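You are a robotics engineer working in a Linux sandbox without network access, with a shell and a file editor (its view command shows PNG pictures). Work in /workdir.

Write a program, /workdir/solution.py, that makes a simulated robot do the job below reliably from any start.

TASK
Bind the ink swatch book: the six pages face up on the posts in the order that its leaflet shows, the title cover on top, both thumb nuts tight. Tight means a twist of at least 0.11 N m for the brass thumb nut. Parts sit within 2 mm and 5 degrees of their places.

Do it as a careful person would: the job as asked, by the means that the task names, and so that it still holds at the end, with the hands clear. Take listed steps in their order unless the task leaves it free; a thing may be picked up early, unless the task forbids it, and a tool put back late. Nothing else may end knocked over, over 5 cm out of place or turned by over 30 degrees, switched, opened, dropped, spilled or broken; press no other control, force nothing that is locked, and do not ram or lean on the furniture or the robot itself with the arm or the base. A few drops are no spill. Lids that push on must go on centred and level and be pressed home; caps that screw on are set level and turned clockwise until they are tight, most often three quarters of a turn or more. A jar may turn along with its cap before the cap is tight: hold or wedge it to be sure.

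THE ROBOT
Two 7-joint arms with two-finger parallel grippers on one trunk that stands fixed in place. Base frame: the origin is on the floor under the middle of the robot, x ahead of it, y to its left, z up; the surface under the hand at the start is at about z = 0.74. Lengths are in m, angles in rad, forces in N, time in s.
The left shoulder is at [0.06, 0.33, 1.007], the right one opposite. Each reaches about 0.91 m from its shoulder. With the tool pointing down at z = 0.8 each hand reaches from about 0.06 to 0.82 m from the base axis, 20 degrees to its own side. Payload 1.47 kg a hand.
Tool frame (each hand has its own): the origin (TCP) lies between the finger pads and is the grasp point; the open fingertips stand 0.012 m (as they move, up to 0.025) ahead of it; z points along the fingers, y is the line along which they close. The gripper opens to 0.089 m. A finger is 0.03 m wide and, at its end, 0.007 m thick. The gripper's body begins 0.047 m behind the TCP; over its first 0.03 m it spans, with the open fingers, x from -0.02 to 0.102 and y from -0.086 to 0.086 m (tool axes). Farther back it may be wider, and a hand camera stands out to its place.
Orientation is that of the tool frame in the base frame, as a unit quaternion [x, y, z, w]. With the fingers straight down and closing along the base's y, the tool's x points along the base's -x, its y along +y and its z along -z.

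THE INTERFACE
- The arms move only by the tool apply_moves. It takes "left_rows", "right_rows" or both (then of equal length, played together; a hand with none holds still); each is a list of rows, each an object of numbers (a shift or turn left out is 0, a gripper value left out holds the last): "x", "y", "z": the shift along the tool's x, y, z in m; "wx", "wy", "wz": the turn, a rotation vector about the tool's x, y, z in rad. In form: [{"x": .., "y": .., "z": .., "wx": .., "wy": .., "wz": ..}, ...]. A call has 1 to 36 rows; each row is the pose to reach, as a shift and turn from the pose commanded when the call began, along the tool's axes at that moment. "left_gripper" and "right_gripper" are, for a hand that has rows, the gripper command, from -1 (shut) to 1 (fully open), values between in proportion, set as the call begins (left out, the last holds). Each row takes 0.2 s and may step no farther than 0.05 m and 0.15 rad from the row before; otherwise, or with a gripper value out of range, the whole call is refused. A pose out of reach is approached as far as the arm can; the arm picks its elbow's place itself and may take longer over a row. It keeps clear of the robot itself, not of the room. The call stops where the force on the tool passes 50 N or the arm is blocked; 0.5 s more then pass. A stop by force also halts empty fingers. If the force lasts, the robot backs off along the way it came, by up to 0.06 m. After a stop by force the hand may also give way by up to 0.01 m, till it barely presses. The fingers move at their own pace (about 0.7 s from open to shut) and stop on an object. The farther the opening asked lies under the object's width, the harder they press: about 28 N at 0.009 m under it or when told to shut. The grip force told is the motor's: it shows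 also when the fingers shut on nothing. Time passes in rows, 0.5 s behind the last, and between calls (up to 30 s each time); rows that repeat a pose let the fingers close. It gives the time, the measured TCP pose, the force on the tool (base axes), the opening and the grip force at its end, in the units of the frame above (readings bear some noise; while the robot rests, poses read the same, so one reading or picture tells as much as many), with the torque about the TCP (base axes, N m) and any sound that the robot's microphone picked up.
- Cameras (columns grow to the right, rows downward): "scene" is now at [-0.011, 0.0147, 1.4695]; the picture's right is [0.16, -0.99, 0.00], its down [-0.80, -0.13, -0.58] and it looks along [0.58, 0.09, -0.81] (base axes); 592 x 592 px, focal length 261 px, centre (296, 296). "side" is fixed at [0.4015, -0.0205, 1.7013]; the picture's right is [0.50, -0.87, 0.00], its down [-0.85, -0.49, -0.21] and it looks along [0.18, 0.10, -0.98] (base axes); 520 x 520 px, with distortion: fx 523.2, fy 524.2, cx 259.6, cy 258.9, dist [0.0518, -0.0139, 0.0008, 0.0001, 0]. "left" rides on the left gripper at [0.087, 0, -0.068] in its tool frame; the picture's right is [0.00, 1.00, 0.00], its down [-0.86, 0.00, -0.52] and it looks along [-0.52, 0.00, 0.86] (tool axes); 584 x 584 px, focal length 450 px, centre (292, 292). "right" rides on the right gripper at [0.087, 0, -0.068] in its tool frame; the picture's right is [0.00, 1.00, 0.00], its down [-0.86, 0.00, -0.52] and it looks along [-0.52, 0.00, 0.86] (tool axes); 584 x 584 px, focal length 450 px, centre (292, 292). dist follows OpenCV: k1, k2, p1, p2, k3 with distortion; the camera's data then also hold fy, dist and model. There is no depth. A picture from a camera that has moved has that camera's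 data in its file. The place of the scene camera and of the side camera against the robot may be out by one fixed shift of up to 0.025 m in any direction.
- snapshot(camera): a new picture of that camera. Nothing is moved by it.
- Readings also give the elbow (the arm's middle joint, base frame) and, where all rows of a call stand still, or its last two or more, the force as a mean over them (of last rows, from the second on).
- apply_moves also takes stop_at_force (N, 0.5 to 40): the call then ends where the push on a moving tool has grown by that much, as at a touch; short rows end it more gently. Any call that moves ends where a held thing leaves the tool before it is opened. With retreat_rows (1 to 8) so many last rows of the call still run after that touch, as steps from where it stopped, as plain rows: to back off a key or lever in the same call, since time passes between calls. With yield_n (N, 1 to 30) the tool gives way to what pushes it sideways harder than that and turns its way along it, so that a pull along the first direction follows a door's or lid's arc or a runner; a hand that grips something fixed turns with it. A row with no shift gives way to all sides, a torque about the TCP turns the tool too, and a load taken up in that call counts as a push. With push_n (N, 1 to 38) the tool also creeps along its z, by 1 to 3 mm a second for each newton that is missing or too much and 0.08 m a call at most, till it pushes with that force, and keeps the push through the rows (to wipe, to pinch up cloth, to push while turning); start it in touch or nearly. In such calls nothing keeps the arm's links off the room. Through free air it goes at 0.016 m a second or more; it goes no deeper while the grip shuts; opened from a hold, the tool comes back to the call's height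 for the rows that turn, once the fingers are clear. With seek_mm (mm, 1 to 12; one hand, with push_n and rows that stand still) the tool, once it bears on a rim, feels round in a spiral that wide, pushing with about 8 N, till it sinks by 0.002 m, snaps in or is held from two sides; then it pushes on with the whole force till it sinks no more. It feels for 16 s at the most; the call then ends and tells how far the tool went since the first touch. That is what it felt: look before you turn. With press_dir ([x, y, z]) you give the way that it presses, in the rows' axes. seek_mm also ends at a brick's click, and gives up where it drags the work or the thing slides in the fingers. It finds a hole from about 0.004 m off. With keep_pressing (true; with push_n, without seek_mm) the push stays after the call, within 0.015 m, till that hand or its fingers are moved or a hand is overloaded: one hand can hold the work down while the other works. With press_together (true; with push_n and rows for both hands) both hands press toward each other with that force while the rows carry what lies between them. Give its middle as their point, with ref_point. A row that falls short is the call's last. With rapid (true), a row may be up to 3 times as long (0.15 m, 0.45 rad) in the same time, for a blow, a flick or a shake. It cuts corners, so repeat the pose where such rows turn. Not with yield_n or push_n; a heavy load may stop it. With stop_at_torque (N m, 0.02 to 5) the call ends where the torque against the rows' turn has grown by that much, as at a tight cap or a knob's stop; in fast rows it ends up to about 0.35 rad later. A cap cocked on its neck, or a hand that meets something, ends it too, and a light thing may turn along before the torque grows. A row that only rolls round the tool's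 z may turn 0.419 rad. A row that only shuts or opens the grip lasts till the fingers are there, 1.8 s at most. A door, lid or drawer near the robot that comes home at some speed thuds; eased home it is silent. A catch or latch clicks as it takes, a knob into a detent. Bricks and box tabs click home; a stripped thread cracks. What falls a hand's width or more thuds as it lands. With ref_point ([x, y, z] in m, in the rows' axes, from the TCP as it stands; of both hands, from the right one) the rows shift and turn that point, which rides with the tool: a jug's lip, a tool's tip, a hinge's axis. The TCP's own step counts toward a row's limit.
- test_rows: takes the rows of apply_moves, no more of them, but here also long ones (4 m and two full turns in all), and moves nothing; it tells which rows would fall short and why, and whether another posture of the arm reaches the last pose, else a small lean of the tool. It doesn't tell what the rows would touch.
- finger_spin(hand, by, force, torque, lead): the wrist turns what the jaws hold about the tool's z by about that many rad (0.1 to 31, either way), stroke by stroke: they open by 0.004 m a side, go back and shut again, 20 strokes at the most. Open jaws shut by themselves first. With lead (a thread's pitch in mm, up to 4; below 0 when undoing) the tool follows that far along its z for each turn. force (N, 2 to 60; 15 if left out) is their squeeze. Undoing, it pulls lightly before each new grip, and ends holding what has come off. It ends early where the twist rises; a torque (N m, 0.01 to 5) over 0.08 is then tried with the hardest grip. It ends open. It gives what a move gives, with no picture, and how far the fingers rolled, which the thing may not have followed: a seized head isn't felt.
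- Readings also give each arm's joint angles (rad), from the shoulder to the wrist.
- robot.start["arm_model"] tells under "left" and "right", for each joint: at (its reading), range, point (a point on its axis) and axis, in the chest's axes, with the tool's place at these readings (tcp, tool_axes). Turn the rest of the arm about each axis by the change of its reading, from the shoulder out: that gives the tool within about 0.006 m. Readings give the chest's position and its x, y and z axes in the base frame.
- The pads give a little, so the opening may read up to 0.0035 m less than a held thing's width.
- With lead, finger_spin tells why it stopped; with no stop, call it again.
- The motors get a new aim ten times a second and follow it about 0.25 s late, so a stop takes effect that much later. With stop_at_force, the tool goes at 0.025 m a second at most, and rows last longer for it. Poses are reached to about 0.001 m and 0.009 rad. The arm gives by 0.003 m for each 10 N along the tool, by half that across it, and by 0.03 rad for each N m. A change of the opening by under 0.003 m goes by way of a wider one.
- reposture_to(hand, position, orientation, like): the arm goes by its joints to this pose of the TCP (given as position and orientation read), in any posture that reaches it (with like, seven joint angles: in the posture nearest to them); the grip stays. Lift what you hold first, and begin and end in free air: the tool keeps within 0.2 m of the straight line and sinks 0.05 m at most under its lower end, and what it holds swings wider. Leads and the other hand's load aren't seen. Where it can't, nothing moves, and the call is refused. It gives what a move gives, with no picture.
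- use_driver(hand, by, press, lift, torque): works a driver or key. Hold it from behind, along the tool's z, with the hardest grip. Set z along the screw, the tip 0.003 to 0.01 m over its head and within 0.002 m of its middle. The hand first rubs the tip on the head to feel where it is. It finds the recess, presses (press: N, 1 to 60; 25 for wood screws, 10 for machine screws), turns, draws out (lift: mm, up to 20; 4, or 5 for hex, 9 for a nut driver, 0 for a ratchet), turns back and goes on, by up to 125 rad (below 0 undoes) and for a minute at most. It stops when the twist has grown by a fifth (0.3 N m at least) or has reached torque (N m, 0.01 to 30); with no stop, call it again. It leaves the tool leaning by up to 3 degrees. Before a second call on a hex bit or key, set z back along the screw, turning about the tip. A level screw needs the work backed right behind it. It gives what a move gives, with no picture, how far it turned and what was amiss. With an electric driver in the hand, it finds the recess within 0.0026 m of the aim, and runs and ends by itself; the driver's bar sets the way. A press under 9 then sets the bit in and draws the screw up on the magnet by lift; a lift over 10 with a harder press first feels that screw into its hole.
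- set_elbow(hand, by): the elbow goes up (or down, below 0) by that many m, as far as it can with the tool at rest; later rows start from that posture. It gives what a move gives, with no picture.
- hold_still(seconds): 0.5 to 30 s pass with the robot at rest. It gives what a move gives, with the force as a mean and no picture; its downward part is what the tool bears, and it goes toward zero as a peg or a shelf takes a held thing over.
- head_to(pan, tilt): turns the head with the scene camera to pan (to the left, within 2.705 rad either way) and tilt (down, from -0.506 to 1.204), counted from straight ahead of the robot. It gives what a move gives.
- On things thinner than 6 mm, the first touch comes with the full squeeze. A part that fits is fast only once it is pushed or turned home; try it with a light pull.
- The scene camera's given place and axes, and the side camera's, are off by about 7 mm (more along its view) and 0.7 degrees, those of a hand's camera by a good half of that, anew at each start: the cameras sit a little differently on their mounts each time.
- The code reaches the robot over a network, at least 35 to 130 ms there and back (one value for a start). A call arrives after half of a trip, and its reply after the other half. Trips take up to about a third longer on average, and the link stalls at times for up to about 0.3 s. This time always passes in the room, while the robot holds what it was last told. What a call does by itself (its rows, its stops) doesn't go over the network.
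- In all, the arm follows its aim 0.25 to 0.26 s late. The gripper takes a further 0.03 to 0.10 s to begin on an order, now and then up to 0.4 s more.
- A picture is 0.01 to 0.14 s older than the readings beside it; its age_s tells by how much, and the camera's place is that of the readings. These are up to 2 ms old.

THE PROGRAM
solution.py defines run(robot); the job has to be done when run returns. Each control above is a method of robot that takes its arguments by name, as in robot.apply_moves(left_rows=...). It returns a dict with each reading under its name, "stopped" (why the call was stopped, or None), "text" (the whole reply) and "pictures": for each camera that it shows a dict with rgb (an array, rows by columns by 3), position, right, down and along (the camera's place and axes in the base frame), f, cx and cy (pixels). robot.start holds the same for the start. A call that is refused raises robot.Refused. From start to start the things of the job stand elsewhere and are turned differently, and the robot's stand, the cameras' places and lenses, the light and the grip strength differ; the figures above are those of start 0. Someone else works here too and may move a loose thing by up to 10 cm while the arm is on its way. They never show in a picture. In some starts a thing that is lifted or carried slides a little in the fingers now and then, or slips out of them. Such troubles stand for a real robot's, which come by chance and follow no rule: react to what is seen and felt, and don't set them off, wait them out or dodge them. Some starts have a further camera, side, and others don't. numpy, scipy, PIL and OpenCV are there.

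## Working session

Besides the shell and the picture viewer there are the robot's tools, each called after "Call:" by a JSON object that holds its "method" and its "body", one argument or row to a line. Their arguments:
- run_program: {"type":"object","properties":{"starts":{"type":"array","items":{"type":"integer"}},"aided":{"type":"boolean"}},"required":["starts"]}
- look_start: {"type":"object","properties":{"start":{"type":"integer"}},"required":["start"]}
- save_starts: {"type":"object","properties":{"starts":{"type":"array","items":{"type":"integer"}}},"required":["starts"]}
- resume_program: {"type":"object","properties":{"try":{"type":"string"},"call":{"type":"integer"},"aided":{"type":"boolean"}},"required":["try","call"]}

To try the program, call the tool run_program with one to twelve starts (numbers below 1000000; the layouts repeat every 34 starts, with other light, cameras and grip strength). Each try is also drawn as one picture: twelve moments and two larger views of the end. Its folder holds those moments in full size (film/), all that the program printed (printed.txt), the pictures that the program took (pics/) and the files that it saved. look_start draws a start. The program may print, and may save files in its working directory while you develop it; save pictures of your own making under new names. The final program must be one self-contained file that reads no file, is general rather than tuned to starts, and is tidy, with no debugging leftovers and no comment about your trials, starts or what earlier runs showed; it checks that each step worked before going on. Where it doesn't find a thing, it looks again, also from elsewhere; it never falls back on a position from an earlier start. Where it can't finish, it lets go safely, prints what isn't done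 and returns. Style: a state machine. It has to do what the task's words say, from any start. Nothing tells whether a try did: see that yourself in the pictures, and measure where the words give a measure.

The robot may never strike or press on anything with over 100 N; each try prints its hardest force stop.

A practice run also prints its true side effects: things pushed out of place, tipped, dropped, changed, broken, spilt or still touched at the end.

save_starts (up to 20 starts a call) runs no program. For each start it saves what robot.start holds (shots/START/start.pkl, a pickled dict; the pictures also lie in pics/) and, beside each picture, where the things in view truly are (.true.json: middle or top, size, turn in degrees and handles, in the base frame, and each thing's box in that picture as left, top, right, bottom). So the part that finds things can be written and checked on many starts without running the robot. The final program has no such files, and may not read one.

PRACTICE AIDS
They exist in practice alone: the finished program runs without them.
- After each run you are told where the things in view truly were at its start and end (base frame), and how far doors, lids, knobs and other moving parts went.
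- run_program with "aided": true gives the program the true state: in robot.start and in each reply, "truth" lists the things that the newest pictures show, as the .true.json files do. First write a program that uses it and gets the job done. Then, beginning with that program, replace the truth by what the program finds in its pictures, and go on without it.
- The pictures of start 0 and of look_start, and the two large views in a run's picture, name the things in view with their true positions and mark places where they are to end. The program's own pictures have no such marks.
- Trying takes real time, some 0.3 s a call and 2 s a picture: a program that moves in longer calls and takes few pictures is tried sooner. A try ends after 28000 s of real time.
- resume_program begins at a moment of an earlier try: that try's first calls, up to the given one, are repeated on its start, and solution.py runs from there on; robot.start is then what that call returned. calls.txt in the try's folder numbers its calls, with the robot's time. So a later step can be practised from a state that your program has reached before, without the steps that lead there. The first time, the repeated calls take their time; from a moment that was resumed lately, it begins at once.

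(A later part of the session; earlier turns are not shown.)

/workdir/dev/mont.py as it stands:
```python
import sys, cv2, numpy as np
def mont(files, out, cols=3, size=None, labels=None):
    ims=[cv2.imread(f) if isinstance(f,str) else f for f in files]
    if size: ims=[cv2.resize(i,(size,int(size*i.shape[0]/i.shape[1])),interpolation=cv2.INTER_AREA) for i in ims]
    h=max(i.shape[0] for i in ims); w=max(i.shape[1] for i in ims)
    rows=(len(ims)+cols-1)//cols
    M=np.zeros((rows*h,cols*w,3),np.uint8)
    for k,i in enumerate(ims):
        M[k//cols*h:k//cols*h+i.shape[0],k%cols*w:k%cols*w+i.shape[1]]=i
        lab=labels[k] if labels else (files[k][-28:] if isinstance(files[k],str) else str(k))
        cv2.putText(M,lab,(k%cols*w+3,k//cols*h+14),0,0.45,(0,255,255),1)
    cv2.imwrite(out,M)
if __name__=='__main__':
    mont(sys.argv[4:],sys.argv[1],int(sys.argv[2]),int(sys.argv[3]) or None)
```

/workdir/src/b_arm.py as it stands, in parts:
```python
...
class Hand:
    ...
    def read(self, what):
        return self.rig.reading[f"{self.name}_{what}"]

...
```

```bash
cd /workdir; f(){ cut -c1-190 | sed 's/el\[.*q\[[^]]*\]//; s/apply_ //; s/  */ /g; s/STOP.*/STOP/' ; }; grep measure_cover runs/015_start48/log.txt; awk '/^THREAD_SHEET title/{p=1} /^FIND_NUT/{p=0} p' runs/015_start48/log.txt | grep -E "refit|t_force|THREAD" | f;  awk '/^THREAD_SHEET blue/{p=1} /^PICK_SHEET teal/{p=0} p' runs/015_start75/log.txt | tail -16 | f; python3 - <<'E'
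import re
L=open('/workdir/runs/015_start39/log.txt').read().split('\n')
print([l.split()[2] for l in L if re.match(r' *c(139|141|148|150|214) LOOK',l)])
E
```

```text
      measure_cover: [549.8  70.2 756. ] yaw-90.1 tilt0.0 s0.93 T[550.  70. 767.] yaw-90.0 tilt0
      measure_cover: [550.5  70.4 754.2] yaw-90.0 tilt0.0 s0.95 T[550.  70. 767.] yaw-90.0 tilt0
      measure_cover: [550.1  70.  756. ] yaw-90.1 tilt0.0 s0.90 T[551.  70. 767.] yaw-90.0 tilt0
      measure_cover: [550.3  69.8 756.1] yaw-90.1 tilt0.0 s0.98 T[551.  70. 767.] yaw-90.0 tilt0
THREAD_SHEET title t221 c154 real269
 refit_sheet 0.0s: title [548.6 69.9 798.2] yaw-90.5 tilt0.4 s0.81/0.84 T[549. 69. 796.] yaw-90.0 tilt1
 refit_sheet 0.0s: title [550.3 70.6 789. ] yaw-90.0 tilt0.1 s0.82/0.84 T[551. 69. 787.] yaw-90.0 tilt0
 c159 t226 l n14 [550.9 73.4 798.8] y90 p-9 r1 o55.8 g27 F[-1.6 0.4 0.6] t_force=3.5 STOP
 refit_sheet 0.0s: title [550.5 70.3 795.9] yaw-90.0 tilt0.1 s0.80/0.84 T[551. 69. 793.] yaw-90.0 tilt0
THREAD_SHEET title t227 c161 real281
 refit_sheet 0.0s: title [550.5 70.4 797.5] yaw-90.0 tilt0.1 s0.81/0.84 T[551. 69. 795.] yaw-90.0 tilt0
 refit_sheet 0.0s: title [548.7 69.4 789. ] yaw-90.0 tilt0.0 s0.83/0.84 T[549. 68. 787.] yaw-90.0 tilt0
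 refit_sheet 0.0s: title [550.2 70.6 789.4] yaw-90.0 tilt0.1 s0.81/0.84 T[551. 70. 787.] yaw-90.0 tilt0
 c168 t232 l n15 [550.7 73.3 798.1] y90 p-9 r1 o55.8 g28 F[ 0.5 0.5 -0.4] t_force=3.5 STOP
 refit_sheet 0.0s: title [549.7 70.1 795.3] yaw-90.0 tilt0.5 s0.80/0.84 T[550. 69. 793.] yaw-90.0 tilt1
THREAD_SHEET title t233 c170 real294
 refit_sheet 0.0s: title [550.3 69.6 797.8] yaw-90.0 tilt0.3 s0.81/0.84 T[551. 68. 795.] yaw-90.0 tilt0
 refit_sheet 0.0s: title [549.2 69.2 788.9] yaw-90.0 tilt0.4 s0.84/0.84 T[550. 68. 786.] yaw-90.0 tilt0
 c175 t238 l n14 [550.4 73. 798.8] y89 p-9 r1 o55.8 g28 F[0.7 0.1 0.2] t_force=3.5 STOP
 refit_sheet 0.0s: title [549.8 69.4 796.1] yaw-90.5 tilt0.5 s0.81/0.84 T[550. 68. 794.] yaw-90.0 tilt1
THREAD_SHEET title t239 c177 real305
 refit_sheet 0.0s: title [550.4 70.5 798.3] yaw-89.8 tilt0.1 s0.81/0.84 T[551. 69. 796.] yaw-90.0 tilt0
 refit_sheet 0.0s: title [550.5 69.7 788.7] yaw-90.2 tilt0.1 s0.83/0.84 T[551. 69. 786.] yaw-90.0 tilt0
 c182 t243 l n14 [551.1 72.9 798.7] y90 p-9 r1 o55.8 g28 F[-0.8 1.2 0.3] t_force=3.5 STOP
 refit_sheet 0.0s: title [550.7 70. 795.6] yaw-90.3 tilt0.1 s0.81/0.84 T[551. 69. 793.] yaw-90.0 tilt0
THREAD_SHEET title t244 c184 real315
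 refit_sheet 0.0s: title [549.3 71.7 798.5] yaw-89.7 tilt0.0 s0.81/0.84 T[550. 71. 796.] yaw-90.0 tilt0
 refit_sheet 0.0s: title [549.6 70.9 788.6] yaw-89.8 tilt0.1 s0.81/0.84 T[550. 70. 786.] yaw-90.0 tilt0
 c189 t250 l n14 [550.9 74. 789.9] y90 p-9 r1 o55.8 g28 F[-0.2 -0.2 -0.2] t_force=3.5 
 refit_sheet 0.0s: title [550.5 70.7 773.5] yaw-90.4 tilt0.8 s0.88/1.00 T[551. 70. 771.] yaw-90.0 tilt0
 see_held_sheet: grip [12.3 0. 19. ]
 c96 t164 r n17 [701.5 5.1 787.3] y-90 p-10 r-2 o52.0 g28 F[-0.1 1.1 0.1] t_force=3.5 
 c97 t165 r n1 [701.5 5.1 787.3] y-90 p-10 r-2 o64.2 g0 F[ 0.1 -0.4 0.1] gripper=0.44 
 c98 t166 r n2 [701.1 5.3 822. ] y-90 p-10 r-2 o64.2 g0 F[ 0.1 -0.9 -0.5] 
CHECK_SHEET blue t166 c98 real212
 c99 LOOK v33 r [701.4 5.4 821.9] y-90 p-10 r-2
 refit_sheet 0.0s: blue [700.9 20.9 765.3] yaw-89.9 tilt0.7 s0.86/1.00 T[700. 20. 761.] yaw-90.0 tilt0
PRESS_SHEET blue t166 c99 real213
 c100 t170 r n14 [709.2 20.2 819.6] y180 p-10 r-0 o0.0 g23 F[0.4 0.7 0.9] gripper=-1.0 
 c101 t173 r n13 [710.1 20.6 788.6] y180 p-10 r-0 o0.0 g22 F[-0.1 1.2 2.1] t_force=6 STOP
 c102 t174 r n4 [710.1 22.2 885.9] y180 p-10 r-0 o0.0 g22 F[-0.2 0.8 0.1] 
CHECK_SHEET blue t174 c102 real223
 c103 t178 r n13 [679.5 30.9 834.6] y93 p-10 r-15 o88.6 g0 F[ 0.1 -0.1 0.6] gripper=1.0 
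 c104 LOOK v34 r [679.6 31.4 834.5] y93 p-10 r-15
 refit_sheet 0.0s: blue [700.5 19.8 763.4] yaw-90.0 tilt0.3 s0.98/1.00 T[700. 19. 761.] yaw-90.0 tilt0
CHOOSE blue t178 c104 real227
['v48', 'v49', 'v50', 'v51', 'v76']
```

```bash
cd /workdir; cat > dev/bias.py <<'E'
import sys,glob,re,numpy as np,collections
num=r'[-0-9.]+'
def vec(s): return np.array([float(x) for x in re.findall(num,s)])
rows=collections.defaultdict(list)
for d in sorted(sum([glob.glob(f'/workdir/runs/{b}*') for b in sys.argv[1:]],[])):
    L=open(d+'/log.txt').read().split('\n'); bias=None; per=collections.defaultdict(list)
    for i,l in enumerate(L):
        m=re.search(r'measure_cover: \[(.*?)\].*T\[(.*?)\]',l)
        if m and bias is None: bias=vec(m[1])-vec(m[2])+[0,0,12]
        m=re.search(r'LOOK v\d+ (\w) \[.*?\] y(\S+) p(\S+)',l)
        if m: hand,yaw,pitch=m[1],float(m[2]),float(m[3])
        m=re.search(r'refit_sheet .*?: (\w+) \[(.*?)\].* s(\S+)/.*T\[(.*?)\]',l)
        if m and 'see_held' in L[i+1] and vec(m[4])[2]>780 and np.linalg.norm(vec(m[4])-vec(m[2]))<8 and abs(abs(yaw)-90)<10:
            e=vec(m[2])-vec(m[4])-bias-[0,0,1.5 if m[1]=='title' else 1.2]
            s=np.sign(yaw)
            per[(m[1]=='title',hand,s)].append([e[1]*s,e[0]*s,e[2],float(m[3])])
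    for k,v in per.items(): rows[k].append(np.mean(v,0))
np.set_printoptions(precision=2,suppress=True)
for k in sorted(rows): print(k,len(rows[k]),'along,across,z,support',np.mean(rows[k],0),np.std(rows[k],0))
E
python3 dev/bias.py 013 015; python3 dev/mont.py dev/m1.png 3 440 runs/015_start39/v048.png runs/015_start39/v049.png runs/015_start39/v050.png runs/015_start39/v051.png runs/015_start39/v076.png runs/015_start48/v060.png
```

```text
(False, 'l', np.float64(-1.0)) 23 along,across,z,support [-0.03 -0.1   0.4   0.97] [0.37 0.27 0.33 0.01]
(False, 'l', np.float64(1.0)) 24 along,across,z,support [-0.24 -0.12  0.32  0.96] [0.38 0.31 0.36 0.01]
(False, 'r', np.float64(-1.0)) 24 along,across,z,support [ 0.58 -0.06  0.38  0.88] [0.57 0.34 0.38 0.06]
(False, 'r', np.float64(1.0)) 24 along,across,z,support [-0.42  0.09  0.42  0.92] [0.38 0.21 0.38 0.02]
(True, 'l', np.float64(-1.0)) 12 along,across,z,support [0.13 0.01 0.1  0.89] [0.31 0.18 0.26 0.01]
(True, 'l', np.float64(1.0)) 8 along,across,z,support [ 0.28 -0.15 -0.03  0.88] [0.48 0.2  0.42 0.04]
(True, 'r', np.float64(-1.0)) 2 along,across,z,support [0.36 0.26 0.53 0.9 ] [0.11 0.11 0.47 0.04]
```

View /workdir/dev/m1.png

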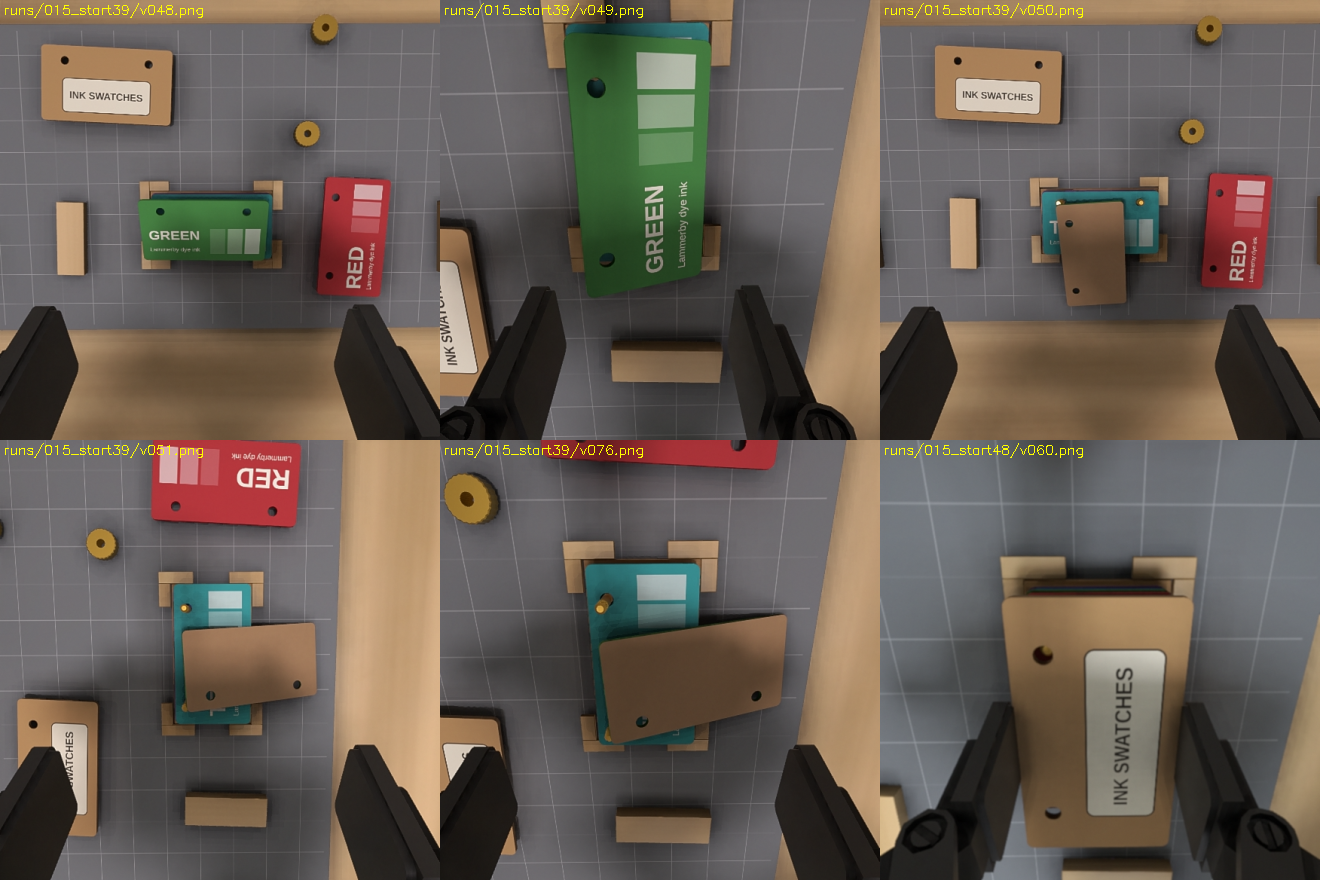

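```bash
cd /workdir; f(){ cut -c1-190 | sed 's/el\[.*q\[[^]]*\]//; s/apply_ //; s/  */ /g; s/STOP.*/STOP/' ; }; awk '/^PICK_NUT/{p=1} /Traceback/{p=0} p' runs/015_start37/log.txt | f | tail -14;  awk '/^FIND_NUT/{p=1} /^SET_NUT/{p=0} p' runs/015_start48/log.txt | grep -E "^[A-Z]|nut" | f; grep -B4 -A3 "left the tool" runs/015_start39/log.txt | tail -9 | f; grep -B1 -A3 "left the tool" runs/015_start64/log.txt | f | head -8;  grep -A9 "left the tool" runs/015_start64/log.txt | grep -E "refit|plan" | f
```

```text
 measure_cover: [599.9 -29.8 755.8] yaw-89.8 tilt0.0 s0.92 T[600. -30. 767.] yaw-90.0 tilt0
 c207 t285 l n21 [506.6 5.3 826.4] y22 p1 r-0 o29.9 g0 F[-0.5 0.9 -0.1] gripper=-0.33 
 c208 t286 l n5 [494. 8.7 805.2] y0 p-0 r-0 o29.9 g0 F[-0.6 -0.3 0.1] 
 c209 LOOK v78 l [494.5 8.9 805.3] y-0 p-0 r-0
 best_nut 0.0s: [500.5 10. 750.1] tilt37.2 az180 s0.60/1.00 T[501. 9. 748.] yaw-66.0 tilt39 T[ 692. -265. 757.] yaw79.0 tilt0
 c210 t287 l n2 [493.1 10.2 788.4] y-1 p-0 r-0 o29.9 g0 F[ 0.1 1. -0.5] 
 c211 t290 l n11 [493.9 10.3 767. ] y0 p-0 r-0 o29.9 g0 F[-0.4 1.4 -0.1] t_force=4 
 c212 t291 l n1 [493.8 10.4 766.8] y0 p-0 r-0 o19.6 g28 F[0.4 0.7 0. ] gripper=-0.82 
 c213 LOOK v79 l [494.2 10.3 767.2] y-0 p-0 r-0
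 best_nut 0.0s: [500.7 10.3 750.1] tilt37.2 az180 s0.72/0.71 T[501. 10. 749.] yaw-64.0 tilt39 T[ 692. -265. 757.] yaw79.0 tilt0
 c214 t292 l n2 [493.4 10.8 798.1] y0 p-0 r-0 o19.6 g27 F[ 0.7 -0.1 -0.1] 
 c215 t293 set_el l n0 [493.6 10.8 797.8] y0 p-0 r-0 o19.6 g28 F[-1. -0.2 0. ] by=0.02 
SET_NUT 0 t293 c215 real392
LAY_NUT_DOWN 0 t293 c215 real392
FIND_NUT 0 t252 c192 real325
 measure_nut 1.8s: [721.6 199.2 748.2] tilt1.1 az12 s0.74/1.00 T[722. 199. 745.] yaw-15.0 tilt0 T[718. -22. 749.] yaw115.0 tilt47
PICK_NUT 0 t262 c198 real336
 plan_nut_grasp 3.0s: left [731.2 201.8 767.5] y15 p-0 r0 open30 touchFalse then None
 best_nut 0.0s: [721.8 199.6 748.2] tilt0.0 az-170 s0.08/1.00 T[730. 281. 745.] yaw-4.0 tilt0 T[718. -22. 749.] yaw115.0 tilt47
FIND_NUT 0 t278 c205 real351
 measure_nut 1.7s: [719.2 -21.5 750.8] tilt45.3 az-2 s0.83/1.00 T[731. 291. 745.] yaw-3.0 tilt0 T[718. -22. 749.] yaw115.0 tilt47
PICK_NUT 0 t297 c216 real369
 plan_nut_grasp 2.1s: right [721.3 -21.5 774.2] y178 p-20 r0 open30 touchFalse then -65
 best_nut 0.0s: [719. -21.6 750.8] tilt45.3 az-2 s0.83/1.00 T[731. 291. 745.] yaw-3.0 tilt0 T[718. -22. 749.] yaw115.0 tilt47
 best_nut 0.0s: [718.9 -22.3 750.8] tilt45.3 az-2 s0.77/0.71 T[731. 291. 745.] yaw-3.0 tilt0 T[718. -22. 749.] yaw114.0 tilt46
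LAY_NUT_DOWN 0 t320 c228 real391
FIND_NUT 0 t328 c232 real400
 measure_nut 1.6s: [ 605.3 -169.7 760.4] tilt2.3 az153 s0.96/1.00 T[731. 291. 745.] yaw-3.0 tilt0 T[ 605. -170. 757.] yaw35.0 tilt0
PICK_NUT 0 t340 c239 real412
 plan_nut_grasp 0.9s: right [ 605.3 -169.7 779.7] y-60 p-0 r0 open30 touchFalse then None
 best_nut 0.0s: [ 605.1 -169.4 760.4] tilt0.0 az128 s0.96/1.00 T[731. 291. 745.] yaw-3.0 tilt0 T[ 605. -170. 757.] yaw35.0 tilt0
 best_nut 0.0s: [ 605.8 -170. 760.4] tilt0.0 az-49 s0.90/0.69 T[731. 291. 745.] yaw-3.0 tilt0 T[ 606. -170. 758.] yaw35.0 tilt0
 c241 t417 r n2 [599.4 -81.2 811.8] y90 p-1 r1 o52.1 g27 F[ 0.6 0.2 -0.3] 
 c242 LOOK v87 r [599.7 -81.4 811.9] y90 p-1 r1
 refit_sheet 0.0s: red [599.4 -81. 797.2] yaw-89.8 tilt0.1 s0.97/0.82 T[600. -80. 794.] yaw-90.0 tilt0
 see_held_sheet: grip [-0.5 -0. 14.7]
 c243 t419 r n2 [602.3 -82.4 805.2] y90 p-0 r1 o39.7 g0 F[-1.3 0.3 -0.9] STOP
RECOVER red t419 c243 real522 !! stopped in row 2 (right hand): the held thing left the tool; the commanded pose is now the measured one
 c244 t420 r n3 [601.8 -82.4 845.9] y90 p-0 r1 o39.7 g0 F[ 0.2 -0.6 0.7] 
FIND_SHEET red t420 c244 real523
 c245 t424 r n14 [580.9 -81.5 939.5] y-180 p-25 r0 o89.1 g0 F[ 0.5 0.8 -0.2] gripper=1.0 
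THREAD_SHEET teal t176 c116 real226
 c117 t179 l n15 [599.2 78.8 818.1] y93 p-0 r-0 o39.7 g0 F[-0.7 -1. 0.3] STOP
RECOVER teal t179 c117 real229 !! stopped in row 14 (left hand): the held thing left the tool; the commanded pose is now the measured one
 c118 t180 l n3 [599.9 80.3 858.7] y93 p0 r-0 o39.7 g0 F[0.1 0.2 0.5] 
FIND_SHEET teal t180 c118 real230
 c119 t183 l n13 [577.5 80.8 935.4] y-180 p-25 r0 o88.8 g0 F[-0.3 0.3 -0.7] gripper=1.0 
 plan_sheet_grasp 0.1s: left [581.3 134.3 780.1] y-80 p-0 r0 open64 touchFalse then [599.3 104.5 790.3] y-90 p0 r-0
```

```bash
cd /workdir && ls . src dev && wc -l src/*.py && cat dev/build.sh && cat src/a_head.py src/b_arm.py
```

```text
.:
dev
pics
runs
shots
solution.py
src
start0

dev:
ba0.py
bias.py
build.sh
cache_009_start12.pkl
cache_009_start18.pkl
cache_010_start37.pkl
cache_010_start41.pkl
cache_010_start44.pkl
cache_010_start48.pkl
cache_010_start49.pkl
cache_010_start55.pkl
cache_010_start57.pkl
cache_010_start60.pkl
cache_010_start62.pkl
cache_010_start63.pkl
cache_010_start64.pkl
cache_010_start65.pkl
data.py
ex1.py
ex2.py
ex3.py
ex4.py
ex5.py
ex6.py
ex7.py
ex8.py
ex9.py
kin.py
lib0.py
lib1.py
lib2.py
m1.png
m2.png
meas.py
mont.py
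moved.py
off.py
recs.py
resume.json
resume.py
snaps.py
sum.py
summ.py
t_cal.py
t_dim.py
t_find.py
t_lay.py
t_leaf.py
t_nut.py
t_plan.py
t_reach.py
t_wall.py
x0.npy
z_dev.py

src:
a_head.py
b_arm.py
c_view.py
d_sheet.py
e_nut.py
f_plan.py
g_work.py
h_binder.py
  189 src/a_head.py
  209 src/b_arm.py
  258 src/c_view.py
  165 src/d_sheet.py
  101 src/e_nut.py
  358 src/f_plan.py
  153 src/g_work.py
  461 src/h_binder.py
 1894 total
#!/bin/bash
cd /workdir
if [ "$1" = final ]; then cat src/[a-z]_*.py > solution.py; else cat src/[a-z]_*.py dev/z_dev.py $1 > solution.py; fi
python3 -m py_compile solution.py && python3 -m pyflakes solution.py 2>/dev/null | head; rm -rf __pycache__; wc solution.py
"""Bind the ink swatch book: six pages in the leaflet's order, the title cover, two thumb nuts.

The hand cameras are calibrated on the pages, every part is located by fitting its known shape to
pictures, and a state machine (class Binder) takes the parts one by one and checks each step.
Lengths are in m and angles in rad unless a name says otherwise.
"""
import collections
import enum
import functools
import itertools
import math

import cv2
import numpy as np
from scipy.spatial.transform import Rotation

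# ---------------------------------------------------------------- the kit
PAGE_SIZE = (0.096, 0.052, 0.0024)
COVER_SIZE = (0.100, 0.056, 0.003)
BOARD_SIZE = (0.66, 0.25, 0.012)
BOARD_OFFSET = 0.035                       # from the nest to the board's middle, toward the posts
RISER_SIZE = (0.062, 0.022, 0.008)         # the block on which a sheet is laid out
HOLES = np.array([[-0.032, 0.017, 0.0], [0.032, 0.017, 0.0]])
HOLE_RADIUS = 0.003
POST_HEIGHT, POST_RADIUS, POST_TIP_RADIUS = 0.027, 0.00235, 0.0017
NEST_WALL, NEST_ARM = 0.0086, 0.024        # the corner blocks round the back cover
SWATCHES = [(0.00473, -0.02006, 0.01640, 0.00269, 0.25),                  # x0, y0, x1, y1, share of white
            (0.01816, -0.02006, 0.02987, 0.00269, 0.50),
            (0.03157, -0.02006, 0.04337, 0.00269, 0.75)]
LABEL = (-0.0337, -0.021, 0.0337, 0.004)
INKS = ("red", "green", "teal", "blue", "purple", "black")
INK_HUES = (354, 125, 184, 216, 267)       # degrees; black has none
TITLE = "title"
LEAFLET_LEAN = math.radians(33)
NUT_RADIUS, NUT_DISC = 0.010, 0.008        # the knurled disc
NUT_FOOT = 0.007                           # from the middle of the disc down to the end of the collar
NUT_SOLIDS = ((0.0095, -0.0037, 0.0037), (0.0064, -0.0066, -0.0037))      # radius and z span between the chamfers
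BORE_RADIUS = 0.0028
NUT_SLIDE = 0.0045                         # how far it slides down a post before the thread begins
THREAD_PITCH_MM = 0.8
TIGHT = 0.11                               # N m
NUT_TORQUE = 0.16                          # N m, what the nuts are turned to

# ---------------------------------------------------------------- the robot
HANDS = ("left", "right")
TABLE_GUESS = 0.74
PARKING = np.array([0.56, 0.30, 0.97])     # for the left hand; far enough out for the upper arm to lean forward
MAX_OPENING = 0.089
FINGER_WIDTH, FINGER_THICKNESS = 0.030, 0.007
CAMERA_PLACE = np.array([0.087, 0.0, -0.068])
CAMERA_TILT = math.atan2(0.517, 0.856)
CAMERA_AXES = np.array([[0.0, -math.cos(CAMERA_TILT), -math.sin(CAMERA_TILT)],
                        [1.0, 0.0, 0.0],
                        [0.0, -math.sin(CAMERA_TILT), math.cos(CAMERA_TILT)]])
UP = np.array([0.0, 0.0, 1.0])
DEG = math.pi / 180


# ---------------------------------------------------------------- geometry
def wrap(angle):
    return (angle + math.pi) % (2 * math.pi) - math.pi


def unit(v):
    return v / np.maximum(np.linalg.norm(v, axis=-1, keepdims=True), 1e-12)


def turn(vector):
    return cv2.Rodrigues(np.asarray(vector, float))[0]


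def turn_vector(R):
    return Rotation.from_matrix(R).as_rotvec()


def swing(a, b):
    """The shortest rotation that takes the direction a to b."""
    axis = np.cross(a, b)
    return turn(unit(axis) * math.atan2(np.linalg.norm(axis), float(a @ b)))


def upright_along(axis):
    """Axes whose z is the given unit vector."""
    return turn(UP * math.atan2(axis[1], axis[0])) @ turn([0, slope(axis), 0])


def slope(direction):
    """The angle between a unit vector and the vertical."""
    return math.acos(np.clip(direction[2], -1, 1))


def heading(angle):
    return np.array([math.cos(angle), math.sin(angle), 0.0])


def downward(yaw, pitch=0.0, roll=0.0):
    """Tool axes with the fingers down. At yaw 0 the camera is on the robot's side; pitch lowers it."""
    return turn(UP * yaw) @ np.diag([-1.0, 1.0, -1.0]) @ turn([0, -pitch, 0]) @ turn([roll, 0, 0])


class Pose:
    """A rigid placement: position p and axes R (columns)."""

    def __init__(self, p, R=None):
        self.p = np.array(p, float)
        self.R = np.eye(3) if R is None else np.array(R, float)

    def __matmul__(self, other):
        return Pose(self.p + self.R @ other.p, self.R @ other.R)

    def inverse(self):
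        return Pose(-self.R.T @ self.p, self.R.T)

    def place(self, points):
        return np.asarray(points) @ self.R.T + self.p

    def local(self, points):
        return (np.asarray(points) - self.p) @ self.R

    def shifted(self, by):
        return Pose(self.p + by, self.R)

    def raised(self, by):
        return self.shifted(UP * by)

    def nudged(self, step):
        """Shifted by step[:3] and turned by step[3:6] about its own origin, in its parent's axes."""
        return Pose(self.p + step[:3], turn(step[3:6]) @ self.R)

    @property
    def yaw(self):
        return math.atan2(self.R[1, 0], self.R[0, 0])

    @property
    def tilt(self):
        return slope(self.R[:, 2])


def level(p, yaw=0.0):
    return Pose(p, turn(UP * yaw))


def gap(a, b):
    """How far apart two poses are, with a turn counted at a lever of 0.1 m."""
    return np.linalg.norm(a.p - b.p) + 0.1 * np.linalg.norm(turn_vector(a.R.T @ b.R))


MOUNT = Pose(CAMERA_PLACE, CAMERA_AXES)


def aim(target, distance, R):
    """The tool pose with these axes whose camera looks at the target from that distance."""
    return Pose(target - R @ (distance * CAMERA_AXES[:, 2] + CAMERA_PLACE), R)


def tip_reach(opening):
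    """How far the fingertips stand ahead of the TCP."""
    return float(np.interp(opening, [0, 0.02, 0.035, 0.052, 0.06, 0.07, 0.089],
                           [0.0244, 0.0253, 0.0246, 0.0228, 0.0212, 0.0186, 0.0123]))


def sheet_size(name):
    return COVER_SIZE if name == TITLE else PAGE_SIZE


def grid(xs, ys, zs):
    return np.array(list(itertools.product(xs, ys, zs)), float)


@functools.lru_cache(maxsize=64)
def finger_points(opening):
    """Points on the ends of both fingers, in the tool frame."""
    tip, inner = tip_reach(opening), opening / 2
    across = np.linspace(-FINGER_WIDTH / 2, FINGER_WIDTH / 2, 11)
    ends = grid(across, inner + np.linspace(0, FINGER_THICKNESS, 3), [tip])
    sides = grid(across[[0, 5, 10]], [inner, inner + FINGER_THICKNESS], tip - np.array([0.004, 0.008, 0.016, 0.03]))
    backs = grid(across[[2, 5, 8]], [inner + 0.012], tip - np.array([0.016, 0.03]))
    one = np.vstack([ends, sides, backs])
    return np.vstack([one, one * [1, -1, 1]])


BODY_POINTS = np.vstack([
    grid([-0.02, 0.02], np.linspace(-0.07, 0.07, 7), [-0.03, -0.077]),
    grid([0.04, 0.07, 0.104], [-0.028, 0.0, 0.028], [-0.047, -0.085]),
    grid([-0.04, 0.04], [-0.05, 0.0, 0.05], [-0.075, -0.11, -0.15]),
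    grid([-0.055, 0.055], [-0.06, 0.0, 0.06], [-0.2, -0.25, -0.3]),
])




# ---------------------------------------------------------------- the arms
class Kinematics:
    """One arm's chain, solved with the elbow up in the plane through shoulder and wrist."""

    def __init__(self, model, chest):
        self.at = np.array(model["at"], float)
        self.limits = np.array(model["range"], float)
        self.points = chest.place(model["point"])
        self.axes = unit(np.array(model["axis"], float)) @ chest.R.T
        self.tool = chest @ Pose(model["tcp"], np.array(model["tool_axes"], float).T)
        self.shoulder = self.points[0]
        self.sign = np.sign(self.axes[0, 2])
        self.wrist_back = float(self.tool.R[:, 2] @ (self.tool.p - self.points[5]))
        self.straight = min(np.linspace(0, 1, 101), key=lambda q: -np.linalg.norm(
            self.forward([0, 0, 0, q, 0, 0, 0])[1][5] - self.shoulder))

    def forward(self, joints):
        moved, points, axes = Pose(np.zeros(3)), [], []
        for point, axis, angle in zip(self.points, self.axes, np.asarray(joints) - self.at):
            points.append(moved.place(point))
            axes.append(moved.R @ axis)
            R = turn(axis * angle)
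            moved = moved @ Pose(point - R @ point, R)
        return moved @ self.tool, np.array(points), np.array(axes)

    def azimuth(self, pose):
        wrist = pose.p - self.wrist_back * pose.R[:, 2] - self.shoulder
        return math.atan2(wrist[1], wrist[0])

    def solve(self, pose):
        """Joint angles for a tool pose, or None if it is out of reach or at a joint's limit."""
        if np.linalg.norm(pose.p - self.wrist_back * pose.R[:, 2] - self.shoulder) > 0.73:
            return None
        azimuth = self.azimuth(pose)
        joints = np.array([self.sign * azimuth, 0.5, 0, 1.6, 0, 1.0, self.sign * wrap(azimuth - pose.yaw)])
        free = [0, 1, 3, 4, 5, 6]
        for _ in range(25):
            tool, points, axes = self.forward(joints)
            error = np.r_[pose.p - tool.p, 0.3 * cv2.Rodrigues(pose.R @ tool.R.T)[0].ravel()]
            if np.linalg.norm(error) < 2e-4:
                joints[6] = wrap(joints[6])
                inside = np.all((joints > self.limits[:, 0] + 0.2) & (joints < self.limits[:, 1] - 0.2))
                return joints if inside and joints[3] > self.straight + 0.2 else None
            J = np.r_[np.cross(axes, tool.p - points).T, 0.3 * axes.T][:, free]
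            step = np.linalg.solve(J.T @ J + 1e-4 * np.eye(6), J.T @ error)
            joints[free] += step * min(1.0, 0.5 / np.abs(step).max())
        return None

    def strain(self, joints):
        """0 for an easy posture, about 1 for one that is stretched or near a limit or a singularity."""
        return (max(0.0, 1 - (joints[3] - self.straight - 0.2) / 0.35) + max(0.0, 1 - abs(joints[5]) / 0.4)
                + max(0.0, abs(joints[6]) - 2.5) + max(0.0, abs(joints[4]) - 1.6))


class Trouble(Exception):
    """A step did not go as planned."""


class Stuck(Trouble):
    """The arm did not get where it was sent."""


class Hand:
    """Moves and pictures of one hand. Poses are kept in the frame in which its camera reports."""

    def __init__(self, rig, name):
        self.rig, self.name = rig, name
        start = rig.reading
        chest = Pose(start["chest position"], np.array(start["chest axes"], float).T)
        self.kinematics = Kinematics(start["arm_model"][name], chest)
        self.mount_error = Pose(np.zeros(3))
        self.frame_error = np.zeros(3)
        self.offset = np.zeros(3)
        self.pictured = None
        self.side = np.sign(self.kinematics.shoulder[1])
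        self.parking = Pose(PARKING * [1, self.side, 1], downward(math.pi))

    @property
    def other(self):
        return next(hand for hand in self.rig.hands if hand is not self)

    def read(self, what):
        return self.rig.reading[f"{self.name}_{what}"]

    @property
    def opening(self):
        return self.read("opening")

    @property
    def pose(self):
        if self.pictured is not None:
            return self.pictured
        return Pose(self.read("position") - self.offset, Rotation.from_quat(self.read("orientation")).as_matrix())

    def look(self):
        view = View(self.rig.robot.snapshot(camera=self.name)["pictures"][self.name], self)
        self.pictured = view.tool
        self.offset += 0.4 * (self.read("position") - self.pictured.p - self.offset)
        return view

    def shift_frame(self, by):
        self.frame_error, self.offset, self.pictured = self.frame_error + by, self.offset - by, None

    def act(self, control, **arguments):
        self.pictured = None
        return self.rig.act(control, **arguments)

    def play(self, poses, opening=None, **options):
        """Run through the poses, one a row. Returns why the move was stopped, or None."""
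        start, rows = self.pose, []
        for pose in poses:
            row = np.r_[start.local(pose.p), turn_vector(start.R.T @ pose.R)]
            rows.append(dict(zip(("x", "y", "z", "wx", "wy", "wz"), row.tolist())))
        options[f"{self.name}_rows"] = rows
        if opening is not None:
            options[f"{self.name}_gripper"] = float(np.clip(2 * opening / MAX_OPENING - 1, -1, 1))
        return self.act("apply_moves", **options)["stopped"]

    def spin_and_lean(self, pose):
        """Split an orientation into a lean and a yaw that is counted within the last joint's range."""
        lean, middle = swing(-UP, pose.R[:, 2]), self.kinematics.azimuth(pose) + math.pi
        if np.linalg.norm(pose.p[:2] - self.pose.p[:2]) < 0.02 and np.trace(pose.R.T @ self.pose.R) > 2.99:
            middle -= self.kinematics.sign * self.read("joint angles")[6]
        upright = lean.T @ pose.R
        return middle + wrap(math.atan2(-upright[1, 0], -upright[0, 0]) - middle), turn_vector(lean)

    def between(self, start, goal, step):
        """Poses along a straight line; the hand turns the way that the last joint allows."""
        (yaw0, lean0), (yaw1, lean1) = self.spin_and_lean(start), self.spin_and_lean(goal)
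        angle = math.hypot(yaw1 - yaw0, np.linalg.norm(lean1 - lean0))
        count = max(1, math.ceil(np.linalg.norm(goal.p - start.p) / step), math.ceil(angle / 0.135))
        return [Pose(start.p + t * (goal.p - start.p),
                     turn(lean0 + t * (lean1 - lean0)) @ downward(yaw0 + t * (yaw1 - yaw0)))
                for t in np.arange(1, count + 1) / count]

    def move(self, *goals, step=0.04, settle=1, opening=None, **options):
        """Go through the goals on straight lines. Returns why the move was stopped, or None."""
        poses = [self.pose]
        for goal in goals:
            poses += self.between(poses[-1], goal, step)
        poses = poses[1:] + [poses[-1]] * settle
        while poses:
            start = self.pose
            count = next((i for i, pose in enumerate(poses[:36])
                          if np.linalg.norm(turn_vector(start.R.T @ pose.R)) > 2.8), 36)
            if np.linalg.norm(poses[0].p - start.p) > 0.049 or np.linalg.norm(turn_vector(start.R.T @ poses[0].R)) > 0.148:
                raise Stuck("the arm fell short of its way")
            stopped = self.play(poses[:count], opening, **options)
            if stopped:
                return stopped
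            poses, opening = poses[count:], None
        return None

    def travel(self, *goals, opening=None):
        """Go through the goals in free air, and make sure that the hand has arrived with its elbow up."""
        goal, stopped = goals[-1], self.move(*goals, opening=opening)
        if stopped:
            raise Trouble(stopped)
        joints = self.kinematics.solve(goal)
        if joints is not None:
            elbow = self.kinematics.forward(joints)[1][3]
            if np.linalg.norm(self.read("elbow") - elbow) > 0.08:
                self.act("set_elbow", hand=self.name, by=float(max(0.005, elbow[2] - self.read("elbow")[2])))
        for _ in range(2):
            if gap(self.pose, goal) < 0.005:
                return
            stopped = self.move(goal)
            if stopped:
                raise Trouble(stopped)
        if gap(self.pose, goal) > 0.02:
            raise Stuck("the arm does not get to its place")

    def lower(self, goal, force, gently=0.006):
        """Go straight to the goal, the last part slowly, and stop at a touch. Returns why it stopped, or None."""
        start = self.pose
        length = np.linalg.norm(goal.p - start.p)
        brake = Pose(goal.p + (start.p - goal.p) * min(1.0, gently / max(length, 1e-6)), goal.R)
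        poses = self.between(start, brake, 0.005) + self.between(brake, goal, max(0.0012, gently / 16))
        return self.play(poses + [goal], stop_at_force=force)

    def holds(self, width):
        return self.read("grip_force") > 5 and abs(self.opening - width) < 0.005

    def set_opening(self, opening, **options):
        return self.play([self.pose], opening, **options)

    def reposture(self, goal):
        joints = self.kinematics.solve(goal)
        stopped = self.act("reposture_to", hand=self.name, position=goal.p.tolist(),
                           orientation=Rotation.from_matrix(goal.R).as_quat().tolist(), like=joints.tolist())["stopped"]
        if stopped:
            raise Trouble(stopped)


class Rig:
    """The robot and its latest readings."""

    def __init__(self, robot):
        self.robot = robot
        self.reading = robot.start
        self.hands = [Hand(self, name) for name in HANDS]

    def act(self, control, **arguments):
        self.reading = {**self.reading, **getattr(self.robot, control)(**arguments)}
        return self.reading
```

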